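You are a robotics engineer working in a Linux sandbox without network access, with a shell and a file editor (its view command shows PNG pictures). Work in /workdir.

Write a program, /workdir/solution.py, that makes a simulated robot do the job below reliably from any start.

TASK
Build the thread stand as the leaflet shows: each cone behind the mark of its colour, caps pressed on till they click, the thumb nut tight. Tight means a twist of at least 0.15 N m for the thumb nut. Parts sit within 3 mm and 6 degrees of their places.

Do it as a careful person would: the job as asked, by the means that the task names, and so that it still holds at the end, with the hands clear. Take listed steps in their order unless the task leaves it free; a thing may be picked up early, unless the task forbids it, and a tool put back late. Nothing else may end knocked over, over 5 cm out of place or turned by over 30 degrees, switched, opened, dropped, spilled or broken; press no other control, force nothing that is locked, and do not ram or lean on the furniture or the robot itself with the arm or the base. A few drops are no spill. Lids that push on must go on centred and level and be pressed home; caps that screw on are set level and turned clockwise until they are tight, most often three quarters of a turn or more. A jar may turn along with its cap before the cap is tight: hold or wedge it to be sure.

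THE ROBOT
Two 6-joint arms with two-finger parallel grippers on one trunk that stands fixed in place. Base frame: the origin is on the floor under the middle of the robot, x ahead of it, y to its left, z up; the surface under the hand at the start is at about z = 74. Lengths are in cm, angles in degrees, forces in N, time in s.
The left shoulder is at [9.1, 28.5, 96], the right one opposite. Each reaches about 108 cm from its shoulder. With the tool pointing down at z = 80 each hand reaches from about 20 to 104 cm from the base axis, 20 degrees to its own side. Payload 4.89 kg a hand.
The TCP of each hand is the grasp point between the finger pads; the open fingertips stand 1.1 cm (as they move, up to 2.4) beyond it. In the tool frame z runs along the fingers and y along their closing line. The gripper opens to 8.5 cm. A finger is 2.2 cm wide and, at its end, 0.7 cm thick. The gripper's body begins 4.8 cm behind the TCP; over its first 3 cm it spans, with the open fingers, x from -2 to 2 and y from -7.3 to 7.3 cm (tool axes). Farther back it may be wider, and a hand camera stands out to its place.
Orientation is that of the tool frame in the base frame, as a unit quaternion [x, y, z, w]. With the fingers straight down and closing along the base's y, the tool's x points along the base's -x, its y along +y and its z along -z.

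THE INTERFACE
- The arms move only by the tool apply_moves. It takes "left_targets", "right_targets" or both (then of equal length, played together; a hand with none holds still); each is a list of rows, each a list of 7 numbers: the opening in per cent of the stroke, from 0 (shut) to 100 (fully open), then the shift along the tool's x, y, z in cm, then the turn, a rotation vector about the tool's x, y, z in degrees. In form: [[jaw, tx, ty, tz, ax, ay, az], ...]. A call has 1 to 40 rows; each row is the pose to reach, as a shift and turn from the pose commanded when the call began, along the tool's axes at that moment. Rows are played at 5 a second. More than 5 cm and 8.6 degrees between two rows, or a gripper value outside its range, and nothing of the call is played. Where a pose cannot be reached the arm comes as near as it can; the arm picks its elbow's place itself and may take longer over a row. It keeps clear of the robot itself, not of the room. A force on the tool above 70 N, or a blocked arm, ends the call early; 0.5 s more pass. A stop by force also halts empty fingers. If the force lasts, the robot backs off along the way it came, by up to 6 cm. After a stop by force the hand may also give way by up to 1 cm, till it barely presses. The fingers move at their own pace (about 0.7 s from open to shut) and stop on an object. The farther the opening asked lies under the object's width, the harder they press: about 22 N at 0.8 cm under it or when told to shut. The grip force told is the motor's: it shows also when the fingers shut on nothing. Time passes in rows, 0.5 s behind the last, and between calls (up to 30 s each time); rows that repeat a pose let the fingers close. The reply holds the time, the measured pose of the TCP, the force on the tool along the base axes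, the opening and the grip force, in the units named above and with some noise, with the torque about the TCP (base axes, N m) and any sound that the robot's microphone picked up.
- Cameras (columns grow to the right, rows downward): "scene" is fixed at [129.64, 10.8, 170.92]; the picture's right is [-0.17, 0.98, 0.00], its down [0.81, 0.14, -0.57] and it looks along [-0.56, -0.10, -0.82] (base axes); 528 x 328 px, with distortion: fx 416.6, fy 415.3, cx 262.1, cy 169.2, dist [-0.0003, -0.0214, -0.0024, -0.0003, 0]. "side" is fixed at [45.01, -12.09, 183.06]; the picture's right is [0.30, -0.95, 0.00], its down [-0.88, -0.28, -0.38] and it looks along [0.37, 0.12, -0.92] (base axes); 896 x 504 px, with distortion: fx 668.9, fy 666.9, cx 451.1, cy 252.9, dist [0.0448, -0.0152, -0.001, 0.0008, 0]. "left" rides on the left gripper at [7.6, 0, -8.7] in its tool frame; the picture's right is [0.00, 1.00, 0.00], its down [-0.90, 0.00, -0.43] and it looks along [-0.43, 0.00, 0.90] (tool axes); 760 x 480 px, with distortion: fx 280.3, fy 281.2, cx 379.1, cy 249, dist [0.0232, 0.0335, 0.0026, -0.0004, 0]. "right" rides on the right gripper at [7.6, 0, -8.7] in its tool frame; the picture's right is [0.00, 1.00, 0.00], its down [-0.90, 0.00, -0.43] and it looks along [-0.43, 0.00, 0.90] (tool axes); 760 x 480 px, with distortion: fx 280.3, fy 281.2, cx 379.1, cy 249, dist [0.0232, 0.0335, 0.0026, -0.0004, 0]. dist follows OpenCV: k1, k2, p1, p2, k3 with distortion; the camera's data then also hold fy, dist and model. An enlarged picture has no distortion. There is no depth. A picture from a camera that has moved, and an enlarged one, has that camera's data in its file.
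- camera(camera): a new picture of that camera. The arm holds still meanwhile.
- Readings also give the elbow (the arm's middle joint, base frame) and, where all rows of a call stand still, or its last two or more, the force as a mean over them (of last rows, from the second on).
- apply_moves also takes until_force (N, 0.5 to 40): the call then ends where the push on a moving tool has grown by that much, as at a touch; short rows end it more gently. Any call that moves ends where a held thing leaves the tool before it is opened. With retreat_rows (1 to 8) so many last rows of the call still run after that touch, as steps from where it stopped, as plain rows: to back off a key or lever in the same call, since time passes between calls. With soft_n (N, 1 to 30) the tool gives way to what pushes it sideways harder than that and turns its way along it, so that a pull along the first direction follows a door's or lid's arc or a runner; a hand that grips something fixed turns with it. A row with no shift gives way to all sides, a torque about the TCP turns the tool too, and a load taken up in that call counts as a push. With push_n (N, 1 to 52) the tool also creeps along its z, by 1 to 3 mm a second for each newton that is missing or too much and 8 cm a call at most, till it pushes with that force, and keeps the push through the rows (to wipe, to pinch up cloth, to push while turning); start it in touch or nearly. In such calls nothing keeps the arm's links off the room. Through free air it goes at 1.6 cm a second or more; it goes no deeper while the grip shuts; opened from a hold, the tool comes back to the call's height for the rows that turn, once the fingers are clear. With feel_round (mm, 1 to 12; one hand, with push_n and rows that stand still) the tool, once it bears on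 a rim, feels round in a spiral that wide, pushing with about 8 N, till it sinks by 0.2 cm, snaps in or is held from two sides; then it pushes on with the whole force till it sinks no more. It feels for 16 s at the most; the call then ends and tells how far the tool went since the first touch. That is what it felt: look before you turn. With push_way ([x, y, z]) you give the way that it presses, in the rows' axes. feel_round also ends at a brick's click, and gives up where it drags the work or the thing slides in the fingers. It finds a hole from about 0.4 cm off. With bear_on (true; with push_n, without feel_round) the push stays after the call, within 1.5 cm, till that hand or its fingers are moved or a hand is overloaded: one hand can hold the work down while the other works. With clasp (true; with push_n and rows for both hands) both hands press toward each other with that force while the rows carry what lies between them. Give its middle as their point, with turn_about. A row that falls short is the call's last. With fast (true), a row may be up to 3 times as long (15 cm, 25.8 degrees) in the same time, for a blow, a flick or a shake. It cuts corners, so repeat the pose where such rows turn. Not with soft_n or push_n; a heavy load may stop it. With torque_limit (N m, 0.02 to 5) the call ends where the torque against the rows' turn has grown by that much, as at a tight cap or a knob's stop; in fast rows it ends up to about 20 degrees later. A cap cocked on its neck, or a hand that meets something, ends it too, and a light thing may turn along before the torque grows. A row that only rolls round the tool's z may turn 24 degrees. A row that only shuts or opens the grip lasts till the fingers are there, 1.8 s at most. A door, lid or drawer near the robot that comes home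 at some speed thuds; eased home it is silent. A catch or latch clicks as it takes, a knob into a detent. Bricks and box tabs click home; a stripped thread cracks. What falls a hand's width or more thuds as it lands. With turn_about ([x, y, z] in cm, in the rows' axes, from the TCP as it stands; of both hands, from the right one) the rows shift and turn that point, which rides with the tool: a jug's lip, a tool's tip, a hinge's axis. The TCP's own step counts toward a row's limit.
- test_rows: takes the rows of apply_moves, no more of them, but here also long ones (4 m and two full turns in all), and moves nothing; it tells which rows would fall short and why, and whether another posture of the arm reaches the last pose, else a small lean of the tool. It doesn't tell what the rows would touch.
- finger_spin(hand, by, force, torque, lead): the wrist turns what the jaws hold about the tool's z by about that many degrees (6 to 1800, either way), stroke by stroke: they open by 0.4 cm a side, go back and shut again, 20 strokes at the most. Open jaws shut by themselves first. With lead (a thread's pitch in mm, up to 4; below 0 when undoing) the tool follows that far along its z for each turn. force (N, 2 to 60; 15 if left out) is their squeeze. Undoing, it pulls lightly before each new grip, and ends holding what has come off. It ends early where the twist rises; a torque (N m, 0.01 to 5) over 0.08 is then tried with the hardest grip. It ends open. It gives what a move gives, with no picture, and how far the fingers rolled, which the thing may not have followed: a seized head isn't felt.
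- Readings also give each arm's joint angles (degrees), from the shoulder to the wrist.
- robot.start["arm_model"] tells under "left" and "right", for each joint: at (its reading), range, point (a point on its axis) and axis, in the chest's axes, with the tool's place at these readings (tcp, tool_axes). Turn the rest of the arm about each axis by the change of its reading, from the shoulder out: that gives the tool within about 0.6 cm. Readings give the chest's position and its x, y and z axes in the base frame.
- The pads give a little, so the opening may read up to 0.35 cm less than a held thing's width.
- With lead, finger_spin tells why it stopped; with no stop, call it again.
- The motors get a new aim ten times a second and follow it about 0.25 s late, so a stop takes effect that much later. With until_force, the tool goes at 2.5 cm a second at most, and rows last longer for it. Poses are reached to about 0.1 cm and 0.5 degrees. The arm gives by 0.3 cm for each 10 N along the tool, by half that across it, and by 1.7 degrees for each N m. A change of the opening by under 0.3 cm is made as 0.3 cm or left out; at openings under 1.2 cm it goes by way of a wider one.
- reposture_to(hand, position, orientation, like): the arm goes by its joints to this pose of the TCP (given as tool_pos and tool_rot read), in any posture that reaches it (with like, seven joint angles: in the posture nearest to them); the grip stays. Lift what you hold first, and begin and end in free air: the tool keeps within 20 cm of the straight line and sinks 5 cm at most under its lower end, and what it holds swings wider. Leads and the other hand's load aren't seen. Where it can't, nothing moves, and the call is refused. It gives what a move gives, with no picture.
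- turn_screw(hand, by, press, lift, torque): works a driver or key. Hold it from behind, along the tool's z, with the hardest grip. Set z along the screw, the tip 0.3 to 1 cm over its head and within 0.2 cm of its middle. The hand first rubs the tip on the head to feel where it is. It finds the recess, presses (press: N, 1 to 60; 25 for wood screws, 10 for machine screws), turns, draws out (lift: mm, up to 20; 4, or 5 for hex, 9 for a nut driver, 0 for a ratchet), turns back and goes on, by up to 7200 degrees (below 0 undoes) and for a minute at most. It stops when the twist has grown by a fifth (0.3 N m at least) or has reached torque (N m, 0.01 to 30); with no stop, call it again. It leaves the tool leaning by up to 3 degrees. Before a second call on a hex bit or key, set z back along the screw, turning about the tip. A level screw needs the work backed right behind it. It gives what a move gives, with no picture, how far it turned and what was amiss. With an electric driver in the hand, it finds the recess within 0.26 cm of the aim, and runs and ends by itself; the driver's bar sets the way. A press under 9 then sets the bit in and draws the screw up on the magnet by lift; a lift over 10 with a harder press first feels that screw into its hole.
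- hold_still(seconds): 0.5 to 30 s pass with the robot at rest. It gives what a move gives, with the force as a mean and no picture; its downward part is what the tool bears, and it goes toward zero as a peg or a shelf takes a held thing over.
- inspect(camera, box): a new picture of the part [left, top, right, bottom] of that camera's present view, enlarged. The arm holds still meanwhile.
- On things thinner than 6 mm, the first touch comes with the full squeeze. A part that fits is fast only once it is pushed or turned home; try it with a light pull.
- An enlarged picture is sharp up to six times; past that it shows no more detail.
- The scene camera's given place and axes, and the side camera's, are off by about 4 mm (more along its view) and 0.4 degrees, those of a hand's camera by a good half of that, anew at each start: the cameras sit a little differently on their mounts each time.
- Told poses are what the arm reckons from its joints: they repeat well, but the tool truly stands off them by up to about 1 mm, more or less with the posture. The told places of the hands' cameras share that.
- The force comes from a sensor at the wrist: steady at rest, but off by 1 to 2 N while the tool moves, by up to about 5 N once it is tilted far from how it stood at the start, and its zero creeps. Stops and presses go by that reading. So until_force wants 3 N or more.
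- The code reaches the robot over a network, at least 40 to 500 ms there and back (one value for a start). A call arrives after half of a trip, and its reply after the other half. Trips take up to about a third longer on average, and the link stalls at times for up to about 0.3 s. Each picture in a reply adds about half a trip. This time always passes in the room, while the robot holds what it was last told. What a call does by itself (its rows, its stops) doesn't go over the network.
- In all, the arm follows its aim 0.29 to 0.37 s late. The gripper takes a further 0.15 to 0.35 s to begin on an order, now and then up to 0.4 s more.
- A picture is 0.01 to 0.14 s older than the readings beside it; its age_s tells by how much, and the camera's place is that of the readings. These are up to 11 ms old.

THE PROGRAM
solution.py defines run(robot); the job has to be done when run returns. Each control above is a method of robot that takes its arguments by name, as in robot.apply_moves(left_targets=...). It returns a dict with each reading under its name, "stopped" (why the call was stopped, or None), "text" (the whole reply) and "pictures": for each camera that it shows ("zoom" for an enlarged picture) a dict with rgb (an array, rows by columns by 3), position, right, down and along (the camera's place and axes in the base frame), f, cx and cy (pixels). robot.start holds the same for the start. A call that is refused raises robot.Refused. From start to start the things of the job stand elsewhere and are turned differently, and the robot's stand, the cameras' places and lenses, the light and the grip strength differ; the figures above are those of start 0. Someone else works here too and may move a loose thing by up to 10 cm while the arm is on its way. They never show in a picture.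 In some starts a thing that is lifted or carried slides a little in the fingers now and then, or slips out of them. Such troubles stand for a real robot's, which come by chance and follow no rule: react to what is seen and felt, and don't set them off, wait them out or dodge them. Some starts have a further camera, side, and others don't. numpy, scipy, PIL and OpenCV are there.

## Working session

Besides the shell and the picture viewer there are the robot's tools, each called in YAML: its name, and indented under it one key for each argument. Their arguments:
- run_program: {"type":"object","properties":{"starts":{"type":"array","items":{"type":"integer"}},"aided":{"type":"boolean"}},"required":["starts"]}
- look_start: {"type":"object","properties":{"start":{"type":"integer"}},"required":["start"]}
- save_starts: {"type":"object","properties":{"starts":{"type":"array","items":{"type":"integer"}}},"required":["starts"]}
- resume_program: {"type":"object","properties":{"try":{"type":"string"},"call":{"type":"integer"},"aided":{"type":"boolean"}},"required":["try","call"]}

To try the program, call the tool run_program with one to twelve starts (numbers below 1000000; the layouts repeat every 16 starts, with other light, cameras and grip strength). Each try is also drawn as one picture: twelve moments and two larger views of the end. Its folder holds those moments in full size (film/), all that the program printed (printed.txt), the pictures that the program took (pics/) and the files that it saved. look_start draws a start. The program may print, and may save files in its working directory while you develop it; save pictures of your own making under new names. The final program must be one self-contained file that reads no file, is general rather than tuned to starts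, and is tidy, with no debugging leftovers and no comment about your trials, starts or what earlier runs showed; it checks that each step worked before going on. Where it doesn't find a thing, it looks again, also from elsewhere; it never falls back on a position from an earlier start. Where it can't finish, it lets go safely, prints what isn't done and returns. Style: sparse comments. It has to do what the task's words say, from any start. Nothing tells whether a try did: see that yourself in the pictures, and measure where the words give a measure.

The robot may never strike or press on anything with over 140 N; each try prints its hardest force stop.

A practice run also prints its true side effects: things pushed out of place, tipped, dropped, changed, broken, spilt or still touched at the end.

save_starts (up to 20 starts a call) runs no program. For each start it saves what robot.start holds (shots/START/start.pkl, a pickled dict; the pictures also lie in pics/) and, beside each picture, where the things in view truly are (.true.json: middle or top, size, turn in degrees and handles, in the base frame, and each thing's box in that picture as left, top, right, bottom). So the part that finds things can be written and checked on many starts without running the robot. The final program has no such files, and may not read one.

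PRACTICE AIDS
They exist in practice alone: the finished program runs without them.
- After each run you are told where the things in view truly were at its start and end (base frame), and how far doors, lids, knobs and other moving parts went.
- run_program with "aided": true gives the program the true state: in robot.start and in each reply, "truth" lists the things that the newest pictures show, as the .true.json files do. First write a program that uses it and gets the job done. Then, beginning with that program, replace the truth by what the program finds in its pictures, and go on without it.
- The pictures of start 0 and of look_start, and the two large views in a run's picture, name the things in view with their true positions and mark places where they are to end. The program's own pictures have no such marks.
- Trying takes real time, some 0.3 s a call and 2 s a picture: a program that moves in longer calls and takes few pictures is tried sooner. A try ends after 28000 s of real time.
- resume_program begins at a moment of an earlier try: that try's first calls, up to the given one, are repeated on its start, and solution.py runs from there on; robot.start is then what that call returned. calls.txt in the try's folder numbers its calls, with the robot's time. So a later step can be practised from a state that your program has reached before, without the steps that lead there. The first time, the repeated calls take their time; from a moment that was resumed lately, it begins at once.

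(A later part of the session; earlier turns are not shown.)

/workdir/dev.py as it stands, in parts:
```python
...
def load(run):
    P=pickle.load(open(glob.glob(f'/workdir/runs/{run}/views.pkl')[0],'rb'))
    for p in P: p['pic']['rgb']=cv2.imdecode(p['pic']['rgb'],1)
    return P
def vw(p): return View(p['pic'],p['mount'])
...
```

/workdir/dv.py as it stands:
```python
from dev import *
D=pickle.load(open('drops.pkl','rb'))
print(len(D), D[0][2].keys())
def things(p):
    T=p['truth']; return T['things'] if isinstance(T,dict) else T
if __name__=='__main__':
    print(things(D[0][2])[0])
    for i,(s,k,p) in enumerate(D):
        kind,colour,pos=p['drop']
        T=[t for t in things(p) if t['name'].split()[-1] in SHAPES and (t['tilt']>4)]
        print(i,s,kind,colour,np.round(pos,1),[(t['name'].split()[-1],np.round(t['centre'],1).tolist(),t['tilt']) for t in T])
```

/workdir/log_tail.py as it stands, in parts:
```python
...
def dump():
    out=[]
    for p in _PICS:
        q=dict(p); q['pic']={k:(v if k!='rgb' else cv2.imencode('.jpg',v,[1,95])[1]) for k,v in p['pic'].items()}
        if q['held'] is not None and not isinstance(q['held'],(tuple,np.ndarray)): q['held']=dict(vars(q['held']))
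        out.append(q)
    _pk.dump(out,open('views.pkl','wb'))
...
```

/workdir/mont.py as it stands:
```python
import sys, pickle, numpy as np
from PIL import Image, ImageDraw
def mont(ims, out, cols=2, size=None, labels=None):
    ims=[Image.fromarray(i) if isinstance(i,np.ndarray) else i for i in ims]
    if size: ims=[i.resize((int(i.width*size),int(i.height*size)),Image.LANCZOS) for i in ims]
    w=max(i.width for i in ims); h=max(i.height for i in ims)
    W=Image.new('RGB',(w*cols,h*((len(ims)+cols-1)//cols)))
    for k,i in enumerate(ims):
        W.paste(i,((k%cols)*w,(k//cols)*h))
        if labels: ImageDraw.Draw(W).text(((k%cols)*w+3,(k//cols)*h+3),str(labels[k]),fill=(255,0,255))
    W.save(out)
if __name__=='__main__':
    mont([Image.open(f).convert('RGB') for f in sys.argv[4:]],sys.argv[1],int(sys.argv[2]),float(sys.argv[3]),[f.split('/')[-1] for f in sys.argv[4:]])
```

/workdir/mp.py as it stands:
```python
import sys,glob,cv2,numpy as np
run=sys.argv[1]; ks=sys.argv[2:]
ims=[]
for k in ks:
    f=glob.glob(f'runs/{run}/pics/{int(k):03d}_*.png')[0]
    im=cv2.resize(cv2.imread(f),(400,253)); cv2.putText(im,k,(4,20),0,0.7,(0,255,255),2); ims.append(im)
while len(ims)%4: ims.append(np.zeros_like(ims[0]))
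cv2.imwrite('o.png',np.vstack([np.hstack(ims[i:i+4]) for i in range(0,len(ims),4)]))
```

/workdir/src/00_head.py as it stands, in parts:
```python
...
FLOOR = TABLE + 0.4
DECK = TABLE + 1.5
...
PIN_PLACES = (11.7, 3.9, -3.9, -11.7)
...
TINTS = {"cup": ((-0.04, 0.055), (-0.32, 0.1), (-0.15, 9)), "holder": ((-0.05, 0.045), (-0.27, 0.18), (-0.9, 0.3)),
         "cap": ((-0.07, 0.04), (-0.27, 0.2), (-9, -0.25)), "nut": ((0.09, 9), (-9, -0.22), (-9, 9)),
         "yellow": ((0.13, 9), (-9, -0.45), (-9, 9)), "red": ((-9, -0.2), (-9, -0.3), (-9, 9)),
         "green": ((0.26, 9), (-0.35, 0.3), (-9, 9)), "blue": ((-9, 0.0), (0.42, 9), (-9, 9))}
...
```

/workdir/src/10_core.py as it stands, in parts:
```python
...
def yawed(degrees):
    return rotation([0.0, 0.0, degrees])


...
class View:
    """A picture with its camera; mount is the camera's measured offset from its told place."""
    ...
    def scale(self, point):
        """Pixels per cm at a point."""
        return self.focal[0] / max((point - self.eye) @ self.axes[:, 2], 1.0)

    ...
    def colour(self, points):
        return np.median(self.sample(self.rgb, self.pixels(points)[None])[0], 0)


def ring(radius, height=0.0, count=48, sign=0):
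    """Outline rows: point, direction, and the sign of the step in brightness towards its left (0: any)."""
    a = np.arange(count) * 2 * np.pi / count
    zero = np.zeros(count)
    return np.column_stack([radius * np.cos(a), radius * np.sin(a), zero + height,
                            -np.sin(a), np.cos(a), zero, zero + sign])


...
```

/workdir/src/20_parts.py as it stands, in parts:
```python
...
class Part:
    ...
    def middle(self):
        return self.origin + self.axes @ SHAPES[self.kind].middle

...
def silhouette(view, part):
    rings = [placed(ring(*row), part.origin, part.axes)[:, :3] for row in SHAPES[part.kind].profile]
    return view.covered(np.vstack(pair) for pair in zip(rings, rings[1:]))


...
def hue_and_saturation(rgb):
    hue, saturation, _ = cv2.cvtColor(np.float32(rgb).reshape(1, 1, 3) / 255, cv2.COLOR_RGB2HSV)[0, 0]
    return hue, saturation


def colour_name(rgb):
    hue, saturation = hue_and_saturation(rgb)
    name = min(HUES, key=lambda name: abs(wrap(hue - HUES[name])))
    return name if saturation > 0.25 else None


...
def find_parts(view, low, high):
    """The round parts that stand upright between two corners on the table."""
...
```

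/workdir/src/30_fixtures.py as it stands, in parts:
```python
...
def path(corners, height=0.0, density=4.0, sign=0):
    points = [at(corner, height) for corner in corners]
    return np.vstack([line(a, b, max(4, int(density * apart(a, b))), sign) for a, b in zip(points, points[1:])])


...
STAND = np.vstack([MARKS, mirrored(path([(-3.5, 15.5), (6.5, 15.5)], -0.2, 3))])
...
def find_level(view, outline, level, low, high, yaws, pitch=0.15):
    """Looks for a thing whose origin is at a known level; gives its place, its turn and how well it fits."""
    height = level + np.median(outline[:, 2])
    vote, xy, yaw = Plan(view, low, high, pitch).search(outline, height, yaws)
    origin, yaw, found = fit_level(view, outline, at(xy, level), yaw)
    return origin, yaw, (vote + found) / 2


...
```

View /workdir/o.png

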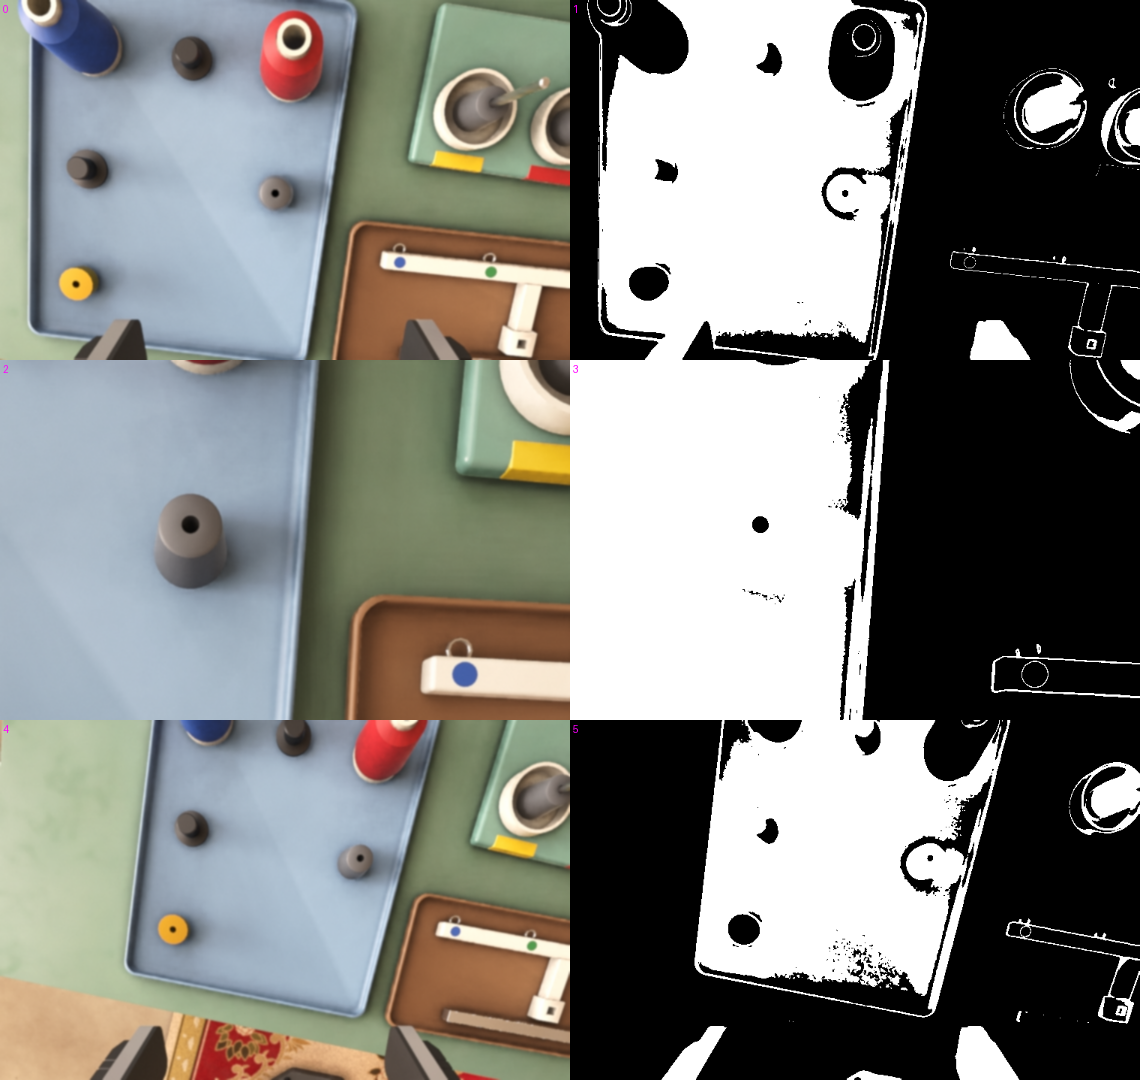

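```bash
cd /workdir && cat tt.py; ls -la *.pkl; cat ed.py; ls runs/034_start324/pics | grep png | head -12 | tr '\n' ' '; python3 mp.py 034_start324 $(ls runs/034_start324/pics | grep png | sed -n 5,12p | cut -c1-3)
```

```text
from dv import *
from multiprocessing import Pool
cv2.setNumThreads(1)
def one(i):
    s,k,p=D[i]; v=vw(p); kind,colour,pos=p['drop']; t0=time.time()
    a=FakeArm(dict(p,held=None)); mask=tinted(v,colour or kind)
    R=[match_tumbled(v,mask,kind,colour,q,FLOOR) for q in tinted_spots(v,mask,SHAPES[kind].radius,pos-15,pos+15) if not Arm.hides(a,v.eye,q)]
    T=[t for t in things(p) if t['name'].split()[-1]==kind and (not colour or colour in t['name'])]
    out=[f'{i} {kind} t={time.time()-t0:.1f} {[t["tilt"] for t in T]}']
    R.sort(key=lambda r:-r[0]); shown=[]; o=[]
    for mk,part in R:
        c=part.middle(); tilt=np.degrees(np.arccos(min(1,part.axes[2,2])))
        if any(apart(c,a)<2 for a in shown) or mk<.3: continue
        shown.append(c)
        t=min(T,key=lambda t:apart(t['centre'],c)) if T else dict(centre=c*0,tilt=-1)
        ok=apart(t['centre'],c)<1.5
        out.append(f'| {"OK" if ok else "??"} {mk:.2f} {tilt:.0f}/{t["tilt"] if ok else c[:2].round()}')
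        o.append(placed(SHAPES[kind].outline(part.origin,part.axes,v.eye),part.origin,part.axes))
    return ' '.join(out),draw(v,o,gain=.8)
if __name__=='__main__':
    idx=[int(a) for a in sys.argv[1:]] or range(len(D))
    R=Pool(2).map(one,idx)
    for r in R: print(r[0])
    pickle.dump([r[1] for r in R],open('tt.pkl','wb'))
-rw-r--r-- 1 agent agent  39405750 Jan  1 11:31 drops.pkl
-rw-r--r-- 1 agent agent 178183100 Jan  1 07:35 held016.pkl
-rw-r--r-- 1 agent agent   4913777 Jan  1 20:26 mastwide.pkl
-rw-r--r-- 1 agent agent    227451 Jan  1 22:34 thr.pkl
-rw-r--r-- 1 agent agent  39318408 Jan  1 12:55 tt.pkl
def sub(f,a,b,n=1):
    f='/workdir/src/'+f if '/' not in f else f
    s=open(f).read(); assert a in s,(f,a); open(f,'w').write(s.replace(a,b,n))
def cut(f,a,b,new):
    f='/workdir/src/'+f if '/' not in f else f
    s=open(f).read(); i=s.index(a); j=s.index(b,i) if b else len(s); open(f,'w').write(s[:i]+new+s[j:])
000_left.png 000_right.png 000_scene.png 000_side.png 001_zoom.png 002_zoom.png 008_zoom.png 012_zoom.png 016_zoom.png 020_zoom.png 022_zoom.png 027_zoom.png 
```

View /workdir/o.png

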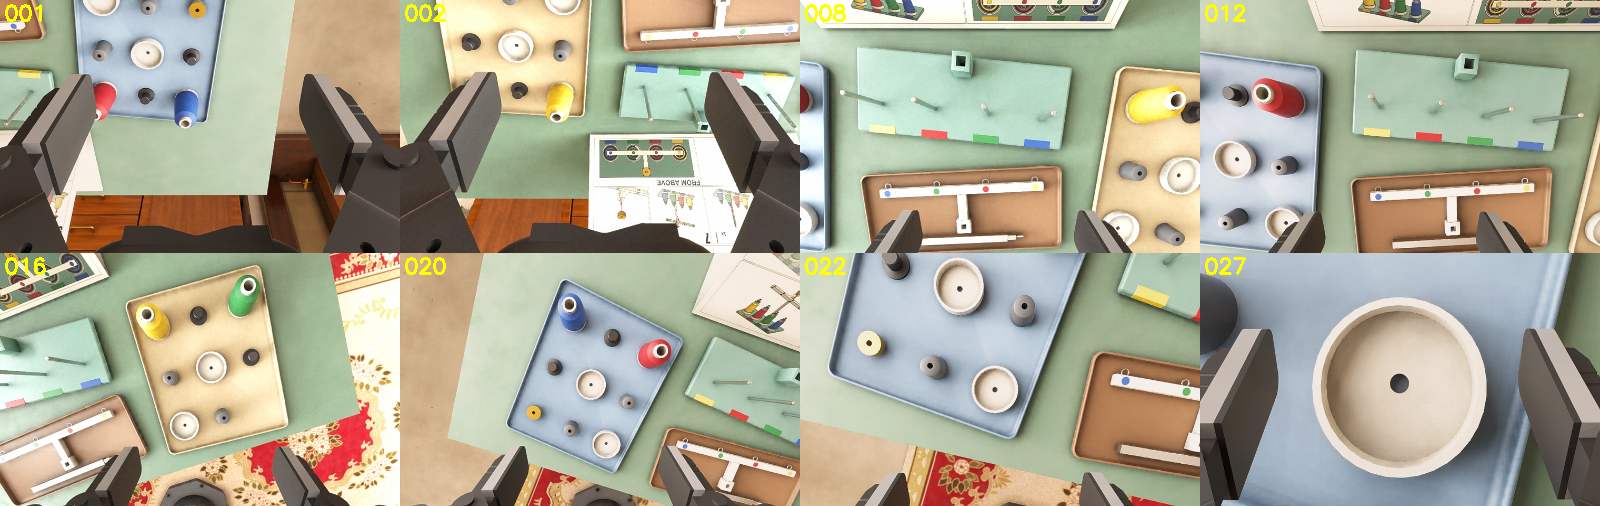

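```bash
cd /workdir && cat > ls2.py <<'E'
from dev import *
from PIL import Image
from multiprocessing import Pool
def view(f):
    j=json.load(open(f[:-4]+'.json')); j['rgb']=np.array(Image.open(f).convert('RGB'))
    for n in ('position','right','down','along'): j[n]=np.array(j[n])
    return View(j)
def one(d):
    cv2.setNumThreads(1)
    F=sorted(glob.glob(d+'/pics/*_zoom.png'))
    v=view(F[2]); middle=np.array([84.,-6,DECK])
    origin, yaw, q = find_level(v, STAND, DECK, middle - [16, 34, 0], middle + [24, 34, 0], np.arange(-20.0, 20.5))
    marks = [origin + yawed(yaw) @ [-3.75, place, 0.0] + ring(0.3)[:, :3] for place in PIN_PLACES]
    return d[-3:],'%.2f'%q,origin.round(1),['%.0f/%.2f'%hue_and_saturation(v.colour(m)) for m in marks],[colour_name(v.colour(m)) for m in marks]
if __name__=='__main__':
    for r in Pool(2).map(one,sorted(glob.glob('runs/03[034]_*')+glob.glob('runs/01[68]_*'))): print(*r)
E
python3 ls2.py
```

```text
160 0.84 [88.6 -6.1 75.5] ['53/0.58', '359/0.70', '131/0.53', '222/0.63'] ['yellow', 'red', 'green', 'blue']
161 0.67 [86.  -5.1 75.5] ['54/0.51', '1/0.70', '127/0.53', '221/0.61'] ['yellow', 'red', 'green', 'blue']
162 0.76 [ 86.2 -16.4  75.5] ['52/0.65', '359/0.72', '131/0.49', '222/0.58'] ['yellow', 'red', 'green', 'blue']
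163 0.76 [ 90.9 -11.5  75.5] ['50/0.74', '1/0.75', '124/0.49', '223/0.57'] ['yellow', 'red', 'green', 'blue']
164 0.71 [87.6 -0.7 75.5] ['51/0.58', '357/0.67', '138/0.54', '224/0.69'] ['yellow', 'red', 'green', 'blue']
165 0.68 [87.7 -1.9 75.5] ['48/0.71', '1/0.72', '122/0.49', '224/0.56'] ['yellow', 'red', 'green', 'blue']
167 0.61 [ 88.7 -11.4  75.5] ['58/0.55', '1/0.73', '124/0.49', '222/0.56'] ['yellow', 'red', 'green', 'blue']
172 0.83 [91.3 -5.7 75.5] ['51/0.62', '358/0.70', '134/0.54', '223/0.65'] ['yellow', 'red', 'green', 'blue']
180 0.80 [87.4 -0.6 75.5] ['50/0.59', '2/0.71', '121/0.49', '222/0.59'] ['yellow', 'red', 'green', 'blue']
182 0.76 [85.8 -6.2 75.5] ['48/0.75', '2/0.75', '124/0.54', '222/0.58'] ['yellow', 'red', 'green', 'blue']
183 0.84 [ 88.4 -11.9  75.5] ['51/0.69', '359/0.73', '129/0.52', '224/0.64'] ['yellow', 'red', 'green', 'blue']
185 0.77 [87.5 -6.1 75.5] ['55/0.55', '1/0.71', '124/0.49', '221/0.56'] ['yellow', 'red', 'green', 'blue']
186 0.70 [87.  -2.  75.5] ['51/0.66', '360/0.71', '128/0.54', '223/0.65'] ['yellow', 'red', 'green', 'blue']
187 0.76 [86.9 -6.6 75.5] ['51/0.61', '0/0.71', '127/0.50', '223/0.57'] ['yellow', 'red', 'green', 'blue']
189 0.79 [85.9  4.1 75.5] ['56/0.46', '358/0.63', '134/0.53', '221/0.68'] ['yellow', 'red', 'green', 'blue']
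190 0.78 [87.2 -6.2 75.5] ['58/0.54', '360/0.68', '130/0.51', '222/0.58'] ['yellow', 'red', 'green', 'blue']
191 0.74 [86.1 -1.3 75.5] ['50/0.56', '2/0.70', '122/0.50', '222/0.62'] ['yellow', 'red', 'green', 'blue']
193 0.86 [86.3 -5.4 75.5] ['53/0.66', '360/0.71', '128/0.52', '224/0.62'] ['yellow', 'red', 'green', 'blue']
300 0.76 [91.5 -5.5 75.5] ['53/0.53', '359/0.69', '129/0.52', '222/0.61'] ['yellow', 'red', 'green', 'blue']
301 0.84 [86.1  3.9 75.5] ['50/0.62', '1/0.68', '122/0.46', '224/0.60'] ['yellow', 'red', 'green', 'blue']
302 0.75 [87.5 -6.2 75.5] ['54/0.46', '2/0.70', '122/0.48', '222/0.56'] ['yellow', 'red', 'green', 'blue']
303 0.83 [86.1 -1.2 75.5] ['60/0.40', '2/0.64', '123/0.47', '221/0.58'] ['yellow', 'red', 'green', 'blue']
304 0.85 [88.8 -6.1 75.5] ['50/0.62', '1/0.74', '121/0.49', '223/0.55'] ['yellow', 'red', 'green', 'blue']
305 0.83 [86.3 -5.3 75.5] ['50/0.59', '2/0.73', '123/0.51', '222/0.59'] ['yellow', 'red', 'green', 'blue']
306 0.82 [ 86.3 -16.2  75.5] ['52/0.77', '1/0.74', '128/0.53', '221/0.63'] ['yellow', 'red', 'green', 'blue']
307 0.82 [ 91.4 -11.2  75.5] ['50/0.61', '360/0.71', '128/0.51', '223/0.63'] ['yellow', 'red', 'green', 'blue']
308 0.63 [87.6 -0.7 75.5] ['60/0.46', '358/0.66', '134/0.51', '224/0.64'] ['yellow', 'red', 'green', 'blue']
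309 0.83 [87.5 -1.6 75.5] ['52/0.45', '360/0.66', '129/0.52', '221/0.62'] ['yellow', 'red', 'green', 'blue']
310 0.84 [86.1 -6.5 75.5] ['48/0.73', '0/0.75', '127/0.56', '223/0.64'] ['yellow', 'red', 'green', 'blue']
311 0.86 [ 88.3 -11.6  75.5] ['49/0.75', '1/0.75', '124/0.51', '224/0.60'] ['yellow', 'red', 'green', 'blue']
312 0.76 [87.3 -5.8 75.5] ['51/0.56', '1/0.72', '124/0.50', '223/0.57'] ['yellow', 'red', 'green', 'blue']
313 0.84 [87.9 -6.  75.5] ['47/0.70', '1/0.75', '120/0.50', '223/0.58'] ['yellow', 'red', 'green', 'blue']
314 0.83 [87.  -1.8 75.5] ['53/0.49', '0/0.67', '127/0.51', '222/0.61'] ['yellow', 'red', 'green', 'blue']
315 0.72 [87.1 -6.7 75.5] ['50/0.70', '1/0.74', '123/0.51', '224/0.57'] ['yellow', 'red', 'green', 'blue']
316 0.78 [91.  -5.5 75.5] ['51/0.65', '359/0.71', '131/0.55', '223/0.67'] ['yellow', 'red', 'green', 'blue']
317 0.74 [85.9  3.8 75.5] ['55/0.36', '2/0.62', '125/0.46', '220/0.59'] ['yellow', 'red', 'green', 'blue']
318 0.87 [87.5 -6.3 75.5] ['52/0.60', '359/0.70', '132/0.53', '223/0.62'] ['yellow', 'red', 'green', 'blue']
319 0.73 [86.4 -1.2 75.5] ['58/0.55', '1/0.69', '124/0.49', '222/0.60'] ['yellow', 'red', 'green', 'blue']
320 0.75 [89.  -6.3 75.5] ['48/0.73', '2/0.75', '120/0.51', '222/0.59'] ['yellow', 'red', 'green', 'blue']
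321 0.75 [86.3 -5.3 75.5] ['54/0.48', '1/0.69', '127/0.51', '221/0.57'] ['yellow', 'red', 'green', 'blue']
322 0.86 [ 86.2 -16.5  75.5] ['52/0.76', '359/0.72', '136/0.52', '222/0.65'] ['yellow', 'red', 'green', 'blue']
323 0.76 [ 91.5 -11.3  75.5] ['51/0.65', '2/0.75', '120/0.50', '222/0.58'] ['yellow', 'red', 'green', 'blue']
324 0.82 [87.6 -0.6 75.5] ['60/0.23', '1/0.61', '126/0.47', '220/0.57'] [None, 'red', 'green', 'blue']
325 0.76 [87.8 -2.  75.5] ['47/0.68', '1/0.72', '123/0.50', '224/0.58'] ['yellow', 'red', 'green', 'blue']
326 0.81 [86.1 -6.3 75.5] ['52/0.68', '358/0.70', '137/0.55', '223/0.63'] ['yellow', 'red', 'green', 'blue']
327 0.77 [ 88.2 -11.5  75.5] ['56/0.73', '1/0.75', '121/0.49', '223/0.56'] ['yellow', 'red', 'green', 'blue']
328 0.73 [87.4 -6.2 75.5] ['53/0.64', '1/0.71', '128/0.54', '221/0.63'] ['yellow', 'red', 'green', 'blue']
329 0.83 [87.5 -6.4 75.5] ['52/0.52', '359/0.70', '131/0.50', '222/0.58'] ['yellow', 'red', 'green', 'blue']
330 0.84 [86.8 -1.4 75.5] ['51/0.60', '357/0.68', '135/0.54', '224/0.67'] ['yellow', 'red', 'green', 'blue']
331 0.77 [87.  -6.7 75.5] ['48/0.72', '1/0.75', '120/0.49', '225/0.55'] ['yellow', 'red', 'green', 'blue']
332 0.75 [91.2 -5.5 75.5] ['49/0.56', '360/0.70', '128/0.52', '222/0.60'] ['yellow', 'red', 'green', 'blue']
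333 0.85 [85.7  4.  75.5] ['57/0.41', '357/0.61', '136/0.52', '222/0.67'] ['yellow', 'red', 'green', 'blue']
334 0.76 [87.1 -6.  75.5] ['50/0.66', '1/0.73', '126/0.52', '223/0.62'] ['yellow', 'red', 'green', 'blue']
335 0.84 [86.4 -1.1 75.5] ['52/0.51', '2/0.68', '125/0.52', '220/0.62'] ['yellow', 'red', 'green', 'blue']
```

```bash
cd /workdir && cat > wb2.py <<'E'
from dev import *
import os
from multiprocessing import Pool
def job(run):
    cv2.setNumThreads(1)
    P=load(run); R=[]; grey={}
    for k,p in enumerate(P):
        if p['who']!='overlook': continue
        v=vw(p); c=np.array(v.rgb.shape[1::-1])/2
        ray=v.axes@np.r_[(c-v.centre)/v.focal,1]; mid=v.eye+ray*(FLOOR-v.eye[2])/ray[2]
        if abs(mid[1]+4)<12: continue
        parts=[q for q in find_parts(v,mid[:2]-14,mid[:2]+14) if q.origin[0]>62]
        g=[v.colour(q.origin+ring(.8,3.)[:,:3]) for q in parts if q.kind=='holder']
        if g and p['side'] not in grey: grey[p['side']]=np.log(np.mean(g,0)+20)
        if p['side'] not in grey or k%2: continue
        r,gg,b=np.moveaxis(v.log,2,0); br=v.log.mean(2); M=np.dstack([gg-(r+b)/2,b-r,br-np.median(br)])
        G=grey[p['side']]; cast=np.array([G[1]-(G[0]+G[2])/2,G[2]-G[0],0])
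        for q in parts:
            d=cv2.distanceTransform(np.uint8(~silhouette(v,q)),cv2.DIST_L2,3)/v.scale(q.middle())
            a,b_=M[d==0],M[np.abs(d-.3)<.2]
            R.append((run,p['side'],q.colour or q.kind,cast,a[::max(1,len(a)//300)],b_[::max(1,len(b_)//300)]))
    return R
if __name__=='__main__':
    runs=[os.path.basename(d) for d in sorted(glob.glob('runs/033_*')+glob.glob('runs/030_*')+glob.glob('runs/01[68]_*')) if os.path.exists(d+'/views.pkl')]
    with Pool(2) as pool: R=sum(pool.map(job,runs),[])
    pickle.dump(R,open('wb2.pkl','wb'))
E
time python3 wb2.py; cat > wb3.py <<'E'
from dev import *
R=pickle.load(open('wb2.pkl','rb'))
def sc(name,T,bal,side=None):
    lo,hi=np.transpose(T); o=[]
    for run,s,n,cast,a,b in R:
        if n!=name or (side and s!=side): continue
        f=lambda m:np.all((lo<m-bal*cast)&(m-bal*cast<hi),1).mean()
        o.append((min(f(a)/.6,1)*max(1-2*f(b),.1),f(a),f(b)))
    o=np.array(o); return 'n=%d match p2 %.2f p10 %.2f p50 %.2f | in p5 %.2f | around p95 %.2f'%(len(o),*np.percentile(o[:,0],[2,10,50]),np.percentile(o[:,1],5),np.percentile(o[:,2],95))
if __name__=='__main__':
  for n in TINTS:
    for side in ('left','right'):
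        if any(r[2]==n and r[1]==side for r in R):
            print(n,side); print('   raw',sc(n,TINTS[n],0,side)); print('   bal',sc(n,TINTS[n],1,side))
            A=np.vstack([r[4]-r[3] for r in R if r[2]==n and r[1]==side]); B=np.vstack([r[5]-r[3] for r in R if r[2]==n and r[1]==side])
            print('   in ',np.percentile(A,[5,20,80,95],0).T.round(2).tolist(),'\n   out',np.percentile(B,[5,20,80,95],0).T.round(2).tolist())
E
python3 wb3.py
```

```text
cup left
   raw n=99 match p2 0.94 p10 0.99 p50 1.00 | in p5 0.86 | around p95 0.01
   bal n=99 match p2 0.95 p10 1.00 p50 1.00 | in p5 0.83 | around p95 0.01
   in  [[0.01, 0.01, 0.03, 0.04], [-0.2, -0.13, -0.0, 0.08], [-0.26, 0.07, 0.33, 0.39]] 
   out [[0.0, 0.01, 0.02, 0.03], [0.16, 0.21, 0.28, 0.31], [-0.62, -0.32, 0.04, 0.1]]
cup right
   raw n=37 match p2 0.45 p10 0.50 p50 0.96 | in p5 0.72 | around p95 0.26
   bal n=37 match p2 0.14 p10 0.65 p50 0.88 | in p5 0.84 | around p95 0.29
   in  [[0.01, 0.02, 0.03, 0.04], [-0.19, -0.15, -0.06, -0.01], [-0.2, 0.03, 0.37, 0.45]] 
   out [[0.04, 0.05, 0.07, 0.12], [-0.42, -0.39, -0.31, 0.03], [-0.37, -0.24, -0.0, 0.08]]
holder left
   raw n=163 match p2 0.10 p10 0.76 p50 0.99 | in p5 0.60 | around p95 0.52
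   bal n=163 match p2 0.97 p10 0.98 p50 1.00 | in p5 0.76 | around p95 0.01
   in  [[-0.01, -0.0, 0.01, 0.02], [-0.03, -0.01, 0.16, 0.24], [-0.73, -0.44, -0.1, 0.03]] 
   out [[0.01, 0.01, 0.03, 0.03], [0.22, 0.25, 0.3, 0.32], [-0.48, -0.24, 0.06, 0.12]]
holder right
   raw n=117 match p2 0.10 p10 0.90 p50 1.00 | in p5 0.57 | around p95 0.66
   bal n=117 match p2 0.10 p10 0.77 p50 1.00 | in p5 0.84 | around p95 0.89
   in  [[-0.01, -0.0, 0.02, 0.04], [-0.28, -0.18, 0.01, 0.03], [-0.78, -0.46, -0.11, 0.04]] 
   out [[0.03, 0.05, 0.06, 0.07], [-0.42, -0.38, -0.31, -0.15], [-0.38, -0.17, 0.06, 0.12]]
cap left
   raw n=247 match p2 0.79 p10 0.91 p50 1.00 | in p5 0.77 | around p95 0.06
   bal n=247 match p2 0.96 p10 0.99 p50 1.00 | in p5 0.78 | around p95 0.01
   in  [[-0.02, -0.01, 0.01, 0.02], [-0.1, -0.05, 0.1, 0.2], [-1.21, -1.0, -0.42, -0.19]] 
   out [[0.0, 0.01, 0.02, 0.03], [0.21, 0.24, 0.29, 0.31], [-0.33, -0.18, 0.05, 0.12]]
cap right
   raw n=220 match p2 0.96 p10 1.00 p50 1.00 | in p5 0.65 | around p95 0.00
   bal n=220 match p2 1.00 p10 1.00 p50 1.00 | in p5 0.76 | around p95 0.00
   in  [[-0.02, -0.0, 0.02, 0.05], [-0.29, -0.19, -0.03, 0.02], [-0.99, -0.83, -0.53, -0.25]] 
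   out [[0.04, 0.05, 0.07, 0.07], [-0.41, -0.38, -0.29, -0.22], [-0.22, -0.1, 0.19, 0.27]]
nut left
   raw n=103 match p2 0.97 p10 1.00 p50 1.00 | in p5 0.79 | around p95 0.00
   bal n=103 match p2 0.97 p10 1.00 p50 1.00 | in p5 0.81 | around p95 0.01
   in  [[0.04, 0.14, 0.37, 0.4], [-1.32, -1.24, -0.57, -0.05], [-0.73, -0.53, -0.18, -0.07]] 
   out [[0.0, 0.01, 0.03, 0.04], [0.05, 0.22, 0.3, 0.32], [-0.55, -0.34, -0.02, 0.05]]
nut right
   raw n=10 match p2 1.00 p10 1.00 p50 1.00 | in p5 0.86 | around p95 0.00
   bal n=10 match p2 1.00 p10 1.00 p50 1.00 | in p5 0.85 | around p95 0.00
   in  [[0.05, 0.16, 0.37, 0.4], [-1.32, -1.25, -0.67, -0.16], [-0.82, -0.49, -0.31, -0.19]] 
   out [[-0.01, 0.0, 0.02, 0.03], [0.16, 0.29, 0.36, 0.38], [-0.61, -0.42, -0.11, -0.05]]
yellow left
   raw n=2 match p2 0.69 p10 0.70 p50 0.73 | in p5 0.67 | around p95 0.15
   bal n=2 match p2 0.67 p10 0.68 p50 0.70 | in p5 0.65 | around p95 0.16
   in  [[0.02, 0.06, 0.47, 0.52], [-1.36, -1.21, -0.29, -0.11], [-0.76, -0.27, 0.17, 0.27]] 
   out [[0.02, 0.03, 0.18, 0.27], [-0.73, -0.34, -0.01, 0.08], [-0.64, -0.37, 0.21, 0.26]]
yellow right
   raw n=51 match p2 0.77 p10 0.81 p50 0.93 | in p5 0.63 | around p95 0.11
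   bal n=51 match p2 0.73 p10 0.77 p50 0.91 | in p5 0.61 | around p95 0.12
   in  [[0.02, 0.05, 0.44, 0.49], [-1.32, -1.23, -0.29, -0.07], [-1.09, -0.28, 0.23, 0.45]] 
   out [[0.05, 0.06, 0.09, 0.13], [-0.6, -0.48, -0.37, -0.34], [-0.38, -0.22, 0.05, 0.11]]
red left
   raw n=86 match p2 0.99 p10 1.00 p50 1.00 | in p5 0.62 | around p95 0.00
   bal n=86 match p2 0.99 p10 1.00 p50 1.00 | in p5 0.63 | around p95 0.00
   in  [[-0.57, -0.51, -0.01, 0.04], [-1.09, -0.95, -0.16, -0.01], [-0.98, -0.69, -0.04, 0.32]] 
   out [[-0.07, -0.01, 0.02, 0.03], [0.06, 0.2, 0.28, 0.31], [-0.59, -0.32, 0.05, 0.1]]
red right
   raw n=3 match p2 1.00 p10 1.00 p50 1.00 | in p5 0.68 | around p95 0.00
   bal n=3 match p2 1.00 p10 1.00 p50 1.00 | in p5 0.68 | around p95 0.00
   in  [[-0.6, -0.55, -0.01, 0.03], [-1.04, -0.93, -0.14, 0.0], [-0.97, -0.76, -0.15, 0.27]] 
   out [[-0.04, -0.01, 0.02, 0.03], [0.19, 0.28, 0.36, 0.4], [-0.68, -0.43, -0.03, 0.0]]
green right
   raw n=31 match p2 0.97 p10 0.99 p50 1.00 | in p5 0.59 | around p95 0.00
   bal n=31 match p2 0.99 p10 0.99 p50 1.00 | in p5 0.59 | around p95 0.00
   in  [[0.02, 0.05, 0.5, 0.55], [-0.28, -0.12, 0.11, 0.16], [-1.42, -0.53, 0.03, 0.45]] 
   out [[0.05, 0.06, 0.09, 0.12], [-0.44, -0.39, -0.32, -0.28], [-0.34, -0.18, 0.11, 0.2]]
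blue left
   raw n=74 match p2 0.74 p10 0.86 p50 0.93 | in p5 0.53 | around p95 0.08
   bal n=74 match p2 0.80 p10 0.86 p50 0.95 | in p5 0.57 | around p95 0.07
   in  [[-0.13, -0.11, 0.0, 0.05], [-0.24, 0.05, 0.76, 0.85], [-0.88, -0.72, -0.01, 0.31]] 
   out [[-0.02, -0.0, 0.02, 0.03], [0.21, 0.25, 0.33, 0.4], [-0.74, -0.47, 0.01, 0.09]]
blue right
   raw n=5 match p2 0.94 p10 0.94 p50 0.97 | in p5 0.58 | around p95 0.03
   bal n=5 match p2 0.76 p10 0.79 p50 0.95 | in p5 0.61 | around p95 0.11
   in  [[-0.13, -0.1, 0.0, 0.04], [-0.23, 0.02, 0.8, 0.91], [-1.65, -0.76, -0.01, 0.29]] 
   out [[-0.02, -0.0, 0.02, 0.03], [0.28, 0.3, 0.37, 0.42], [-0.68, -0.41, -0.03, 0.06]]
real	2m28.454s
user	4m33.574s
sys	0m1.:00s
```

```bash
cd /workdir && cat > wb4.py <<'E'
from wb3 import *
for n,Ts in (('holder',[((-0.04,g),(b,0.18),(-0.9,t)) for g in (0.03,0.04) for b in (-0.24,-0.2,-0.16) for t in (0.3,0.1)]),
             ('cup',[((-0.03,g),(b,0.15),(-0.15,9)) for g in (0.04,0.05,0.06) for b in (-0.28,-0.24,-0.2)]),
             ('cap',[((-0.06,g),(b,0.2),(-9,-0.25)) for g in (0.04,0.05) for b in (-0.27,-0.22)])):
    print(n,'raw',sc(n,TINTS[n],0))
    for T in Ts: print('  ',T,sc(n,T,1))
E
python3 wb4.py
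python3 - <<'E'
import os; os.chdir('/workdir')
import sys; sys.path.insert(0,'.')
from wb3 import *
for run,s,n,cast,a,b in R:
    if n=='holder' and s=='right' and np.median(b[:,1]-cast[1])>-0.28: print(run,cast.round(2),np.median(a-cast,0).round(2),np.median(b-cast,0).round(2))
E
```

```text
holder raw n=280 match p2 0.10 p10 0.83 p50 1.00 | in p5 0.60 | around p95 0.54
   ((-0.04, 0.03), (-0.24, 0.18), (-0.9, 0.3)) n=280 match p2 0.10 p10 0.98 p50 1.00 | in p5 0.75 | around p95 0.02
   ((-0.04, 0.03), (-0.24, 0.18), (-0.9, 0.1)) n=280 match p2 0.10 p10 0.98 p50 1.00 | in p5 0.72 | around p95 0.02
   ((-0.04, 0.03), (-0.2, 0.18), (-0.9, 0.3)) n=280 match p2 0.10 p10 0.98 p50 1.00 | in p5 0.72 | around p95 0.02
   ((-0.04, 0.03), (-0.2, 0.18), (-0.9, 0.1)) n=280 match p2 0.10 p10 0.98 p50 1.00 | in p5 0.69 | around p95 0.02
   ((-0.04, 0.03), (-0.16, 0.18), (-0.9, 0.3)) n=280 match p2 0.11 p10 0.98 p50 1.00 | in p5 0.60 | around p95 0.01
   ((-0.04, 0.03), (-0.16, 0.18), (-0.9, 0.1)) n=280 match p2 0.12 p10 0.97 p50 1.00 | in p5 0.57 | around p95 0.01
   ((-0.04, 0.04), (-0.24, 0.18), (-0.9, 0.3)) n=280 match p2 0.10 p10 0.98 p50 1.00 | in p5 0.76 | around p95 0.03
   ((-0.04, 0.04), (-0.24, 0.18), (-0.9, 0.1)) n=280 match p2 0.10 p10 0.98 p50 1.00 | in p5 0.74 | around p95 0.03
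   ((-0.04, 0.04), (-0.2, 0.18), (-0.9, 0.3)) n=280 match p2 0.10 p10 0.98 p50 1.00 | in p5 0.74 | around p95 0.02
   ((-0.04, 0.04), (-0.2, 0.18), (-0.9, 0.1)) n=280 match p2 0.10 p10 0.98 p50 1.00 | in p5 0.71 | around p95 0.02
   ((-0.04, 0.04), (-0.16, 0.18), (-0.9, 0.3)) n=280 match p2 0.10 p10 0.98 p50 1.00 | in p5 0.60 | around p95 0.01
   ((-0.04, 0.04), (-0.16, 0.18), (-0.9, 0.1)) n=280 match p2 0.10 p10 0.97 p50 1.00 | in p5 0.58 | around p95 0.01
cup raw n=136 match p2 0.49 p10 0.91 p50 1.00 | in p5 0.84 | around p95 0.20
   ((-0.03, 0.04), (-0.28, 0.15), (-0.15, 9)) n=136 match p2 0.77 p10 0.92 p50 1.00 | in p5 0.74 | around p95 0.05
   ((-0.03, 0.04), (-0.24, 0.15), (-0.15, 9)) n=136 match p2 0.78 p10 0.93 p50 1.00 | in p5 0.74 | around p95 0.05
   ((-0.03, 0.04), (-0.2, 0.15), (-0.15, 9)) n=136 match p2 0.80 p10 0.93 p50 1.00 | in p5 0.74 | around p95 0.05
   ((-0.03, 0.05), (-0.28, 0.15), (-0.15, 9)) n=136 match p2 0.75 p10 0.90 p50 1.00 | in p5 0.86 | around p95 0.07
   ((-0.03, 0.05), (-0.24, 0.15), (-0.15, 9)) n=136 match p2 0.75 p10 0.93 p50 1.00 | in p5 0.86 | around p95 0.07
   ((-0.03, 0.05), (-0.2, 0.15), (-0.15, 9)) n=136 match p2 0.78 p10 0.93 p50 1.00 | in p5 0.84 | around p95 0.07
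   ((-0.03, 0.06), (-0.28, 0.15), (-0.15, 9)) n=136 match p2 0.73 p10 0.88 p50 1.00 | in p5 0.86 | around p95 0.10
   ((-0.03, 0.06), (-0.24, 0.15), (-0.15, 9)) n=136 match p2 0.73 p10 0.92 p50 1.00 | in p5 0.86 | around p95 0.10
   ((-0.03, 0.06), (-0.2, 0.15), (-0.15, 9)) n=136 match p2 0.77 p10 0.92 p50 1.00 | in p5 0.85 | around p95 0.10
cap raw n=467 match p2 0.83 p10 0.95 p50 1.00 | in p5 0.68 | around p95 0.05
   ((-0.06, 0.04), (-0.27, 0.2), (-9, -0.25)) n=467 match p2 0.97 p10 1.00 p50 1.00 | in p5 0.77 | around p95 0.01
   ((-0.06, 0.04), (-0.22, 0.2), (-9, -0.25)) n=467 match p2 0.97 p10 1.00 p50 1.00 | in p5 0.74 | around p95 0.01
   ((-0.06, 0.05), (-0.27, 0.2), (-9, -0.25)) n=467 match p2 0.97 p10 1.00 p50 1.00 | in p5 0.78 | around p95 0.01
   ((-0.06, 0.05), (-0.22, 0.2), (-9, -0.25)) n=467 match p2 0.97 p10 1.00 p50 1.00 | in p5 0.75 | around p95 0.01
016_start165 [-0.01 -0.1   0.  ] [ 0.01 -0.07 -0.42] [ 0.02 -0.14 -0.4 ]
016_start165 [-0.01 -0.1   0.  ] [ 0.01 -0.08 -0.39] [ 0.02 -0.14 -0.33]
018_start185 [-0.   -0.08  0.  ] [ 0.02 -0.1  -0.46] [ 0.03 -0.15 -0.28]
018_start185 [-0.   -0.08  0.  ] [ 0.02 -0.1  -0.37] [ 0.03 -0.14 -0.26]
030_start302 [-0.01 -0.12  0.  ] [ 0.02 -0.08 -0.38] [ 0.03 -0.12 -0.28]
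030_start303 [-0.   -0.12  0.  ] [ 0.01 -0.05 -0.36] [ 0.02 -0.11 -0.27]
033_start313 [-0.01 -0.15  0.  ] [ 0.02 -0.07 -0.37] [ 0.02 -0.12 -0.28]
033_start318 [-0.01  0.02  0.  ] [ 0.01 -0.06 -0.35] [ 0.02 -0.13 -0.29]
```

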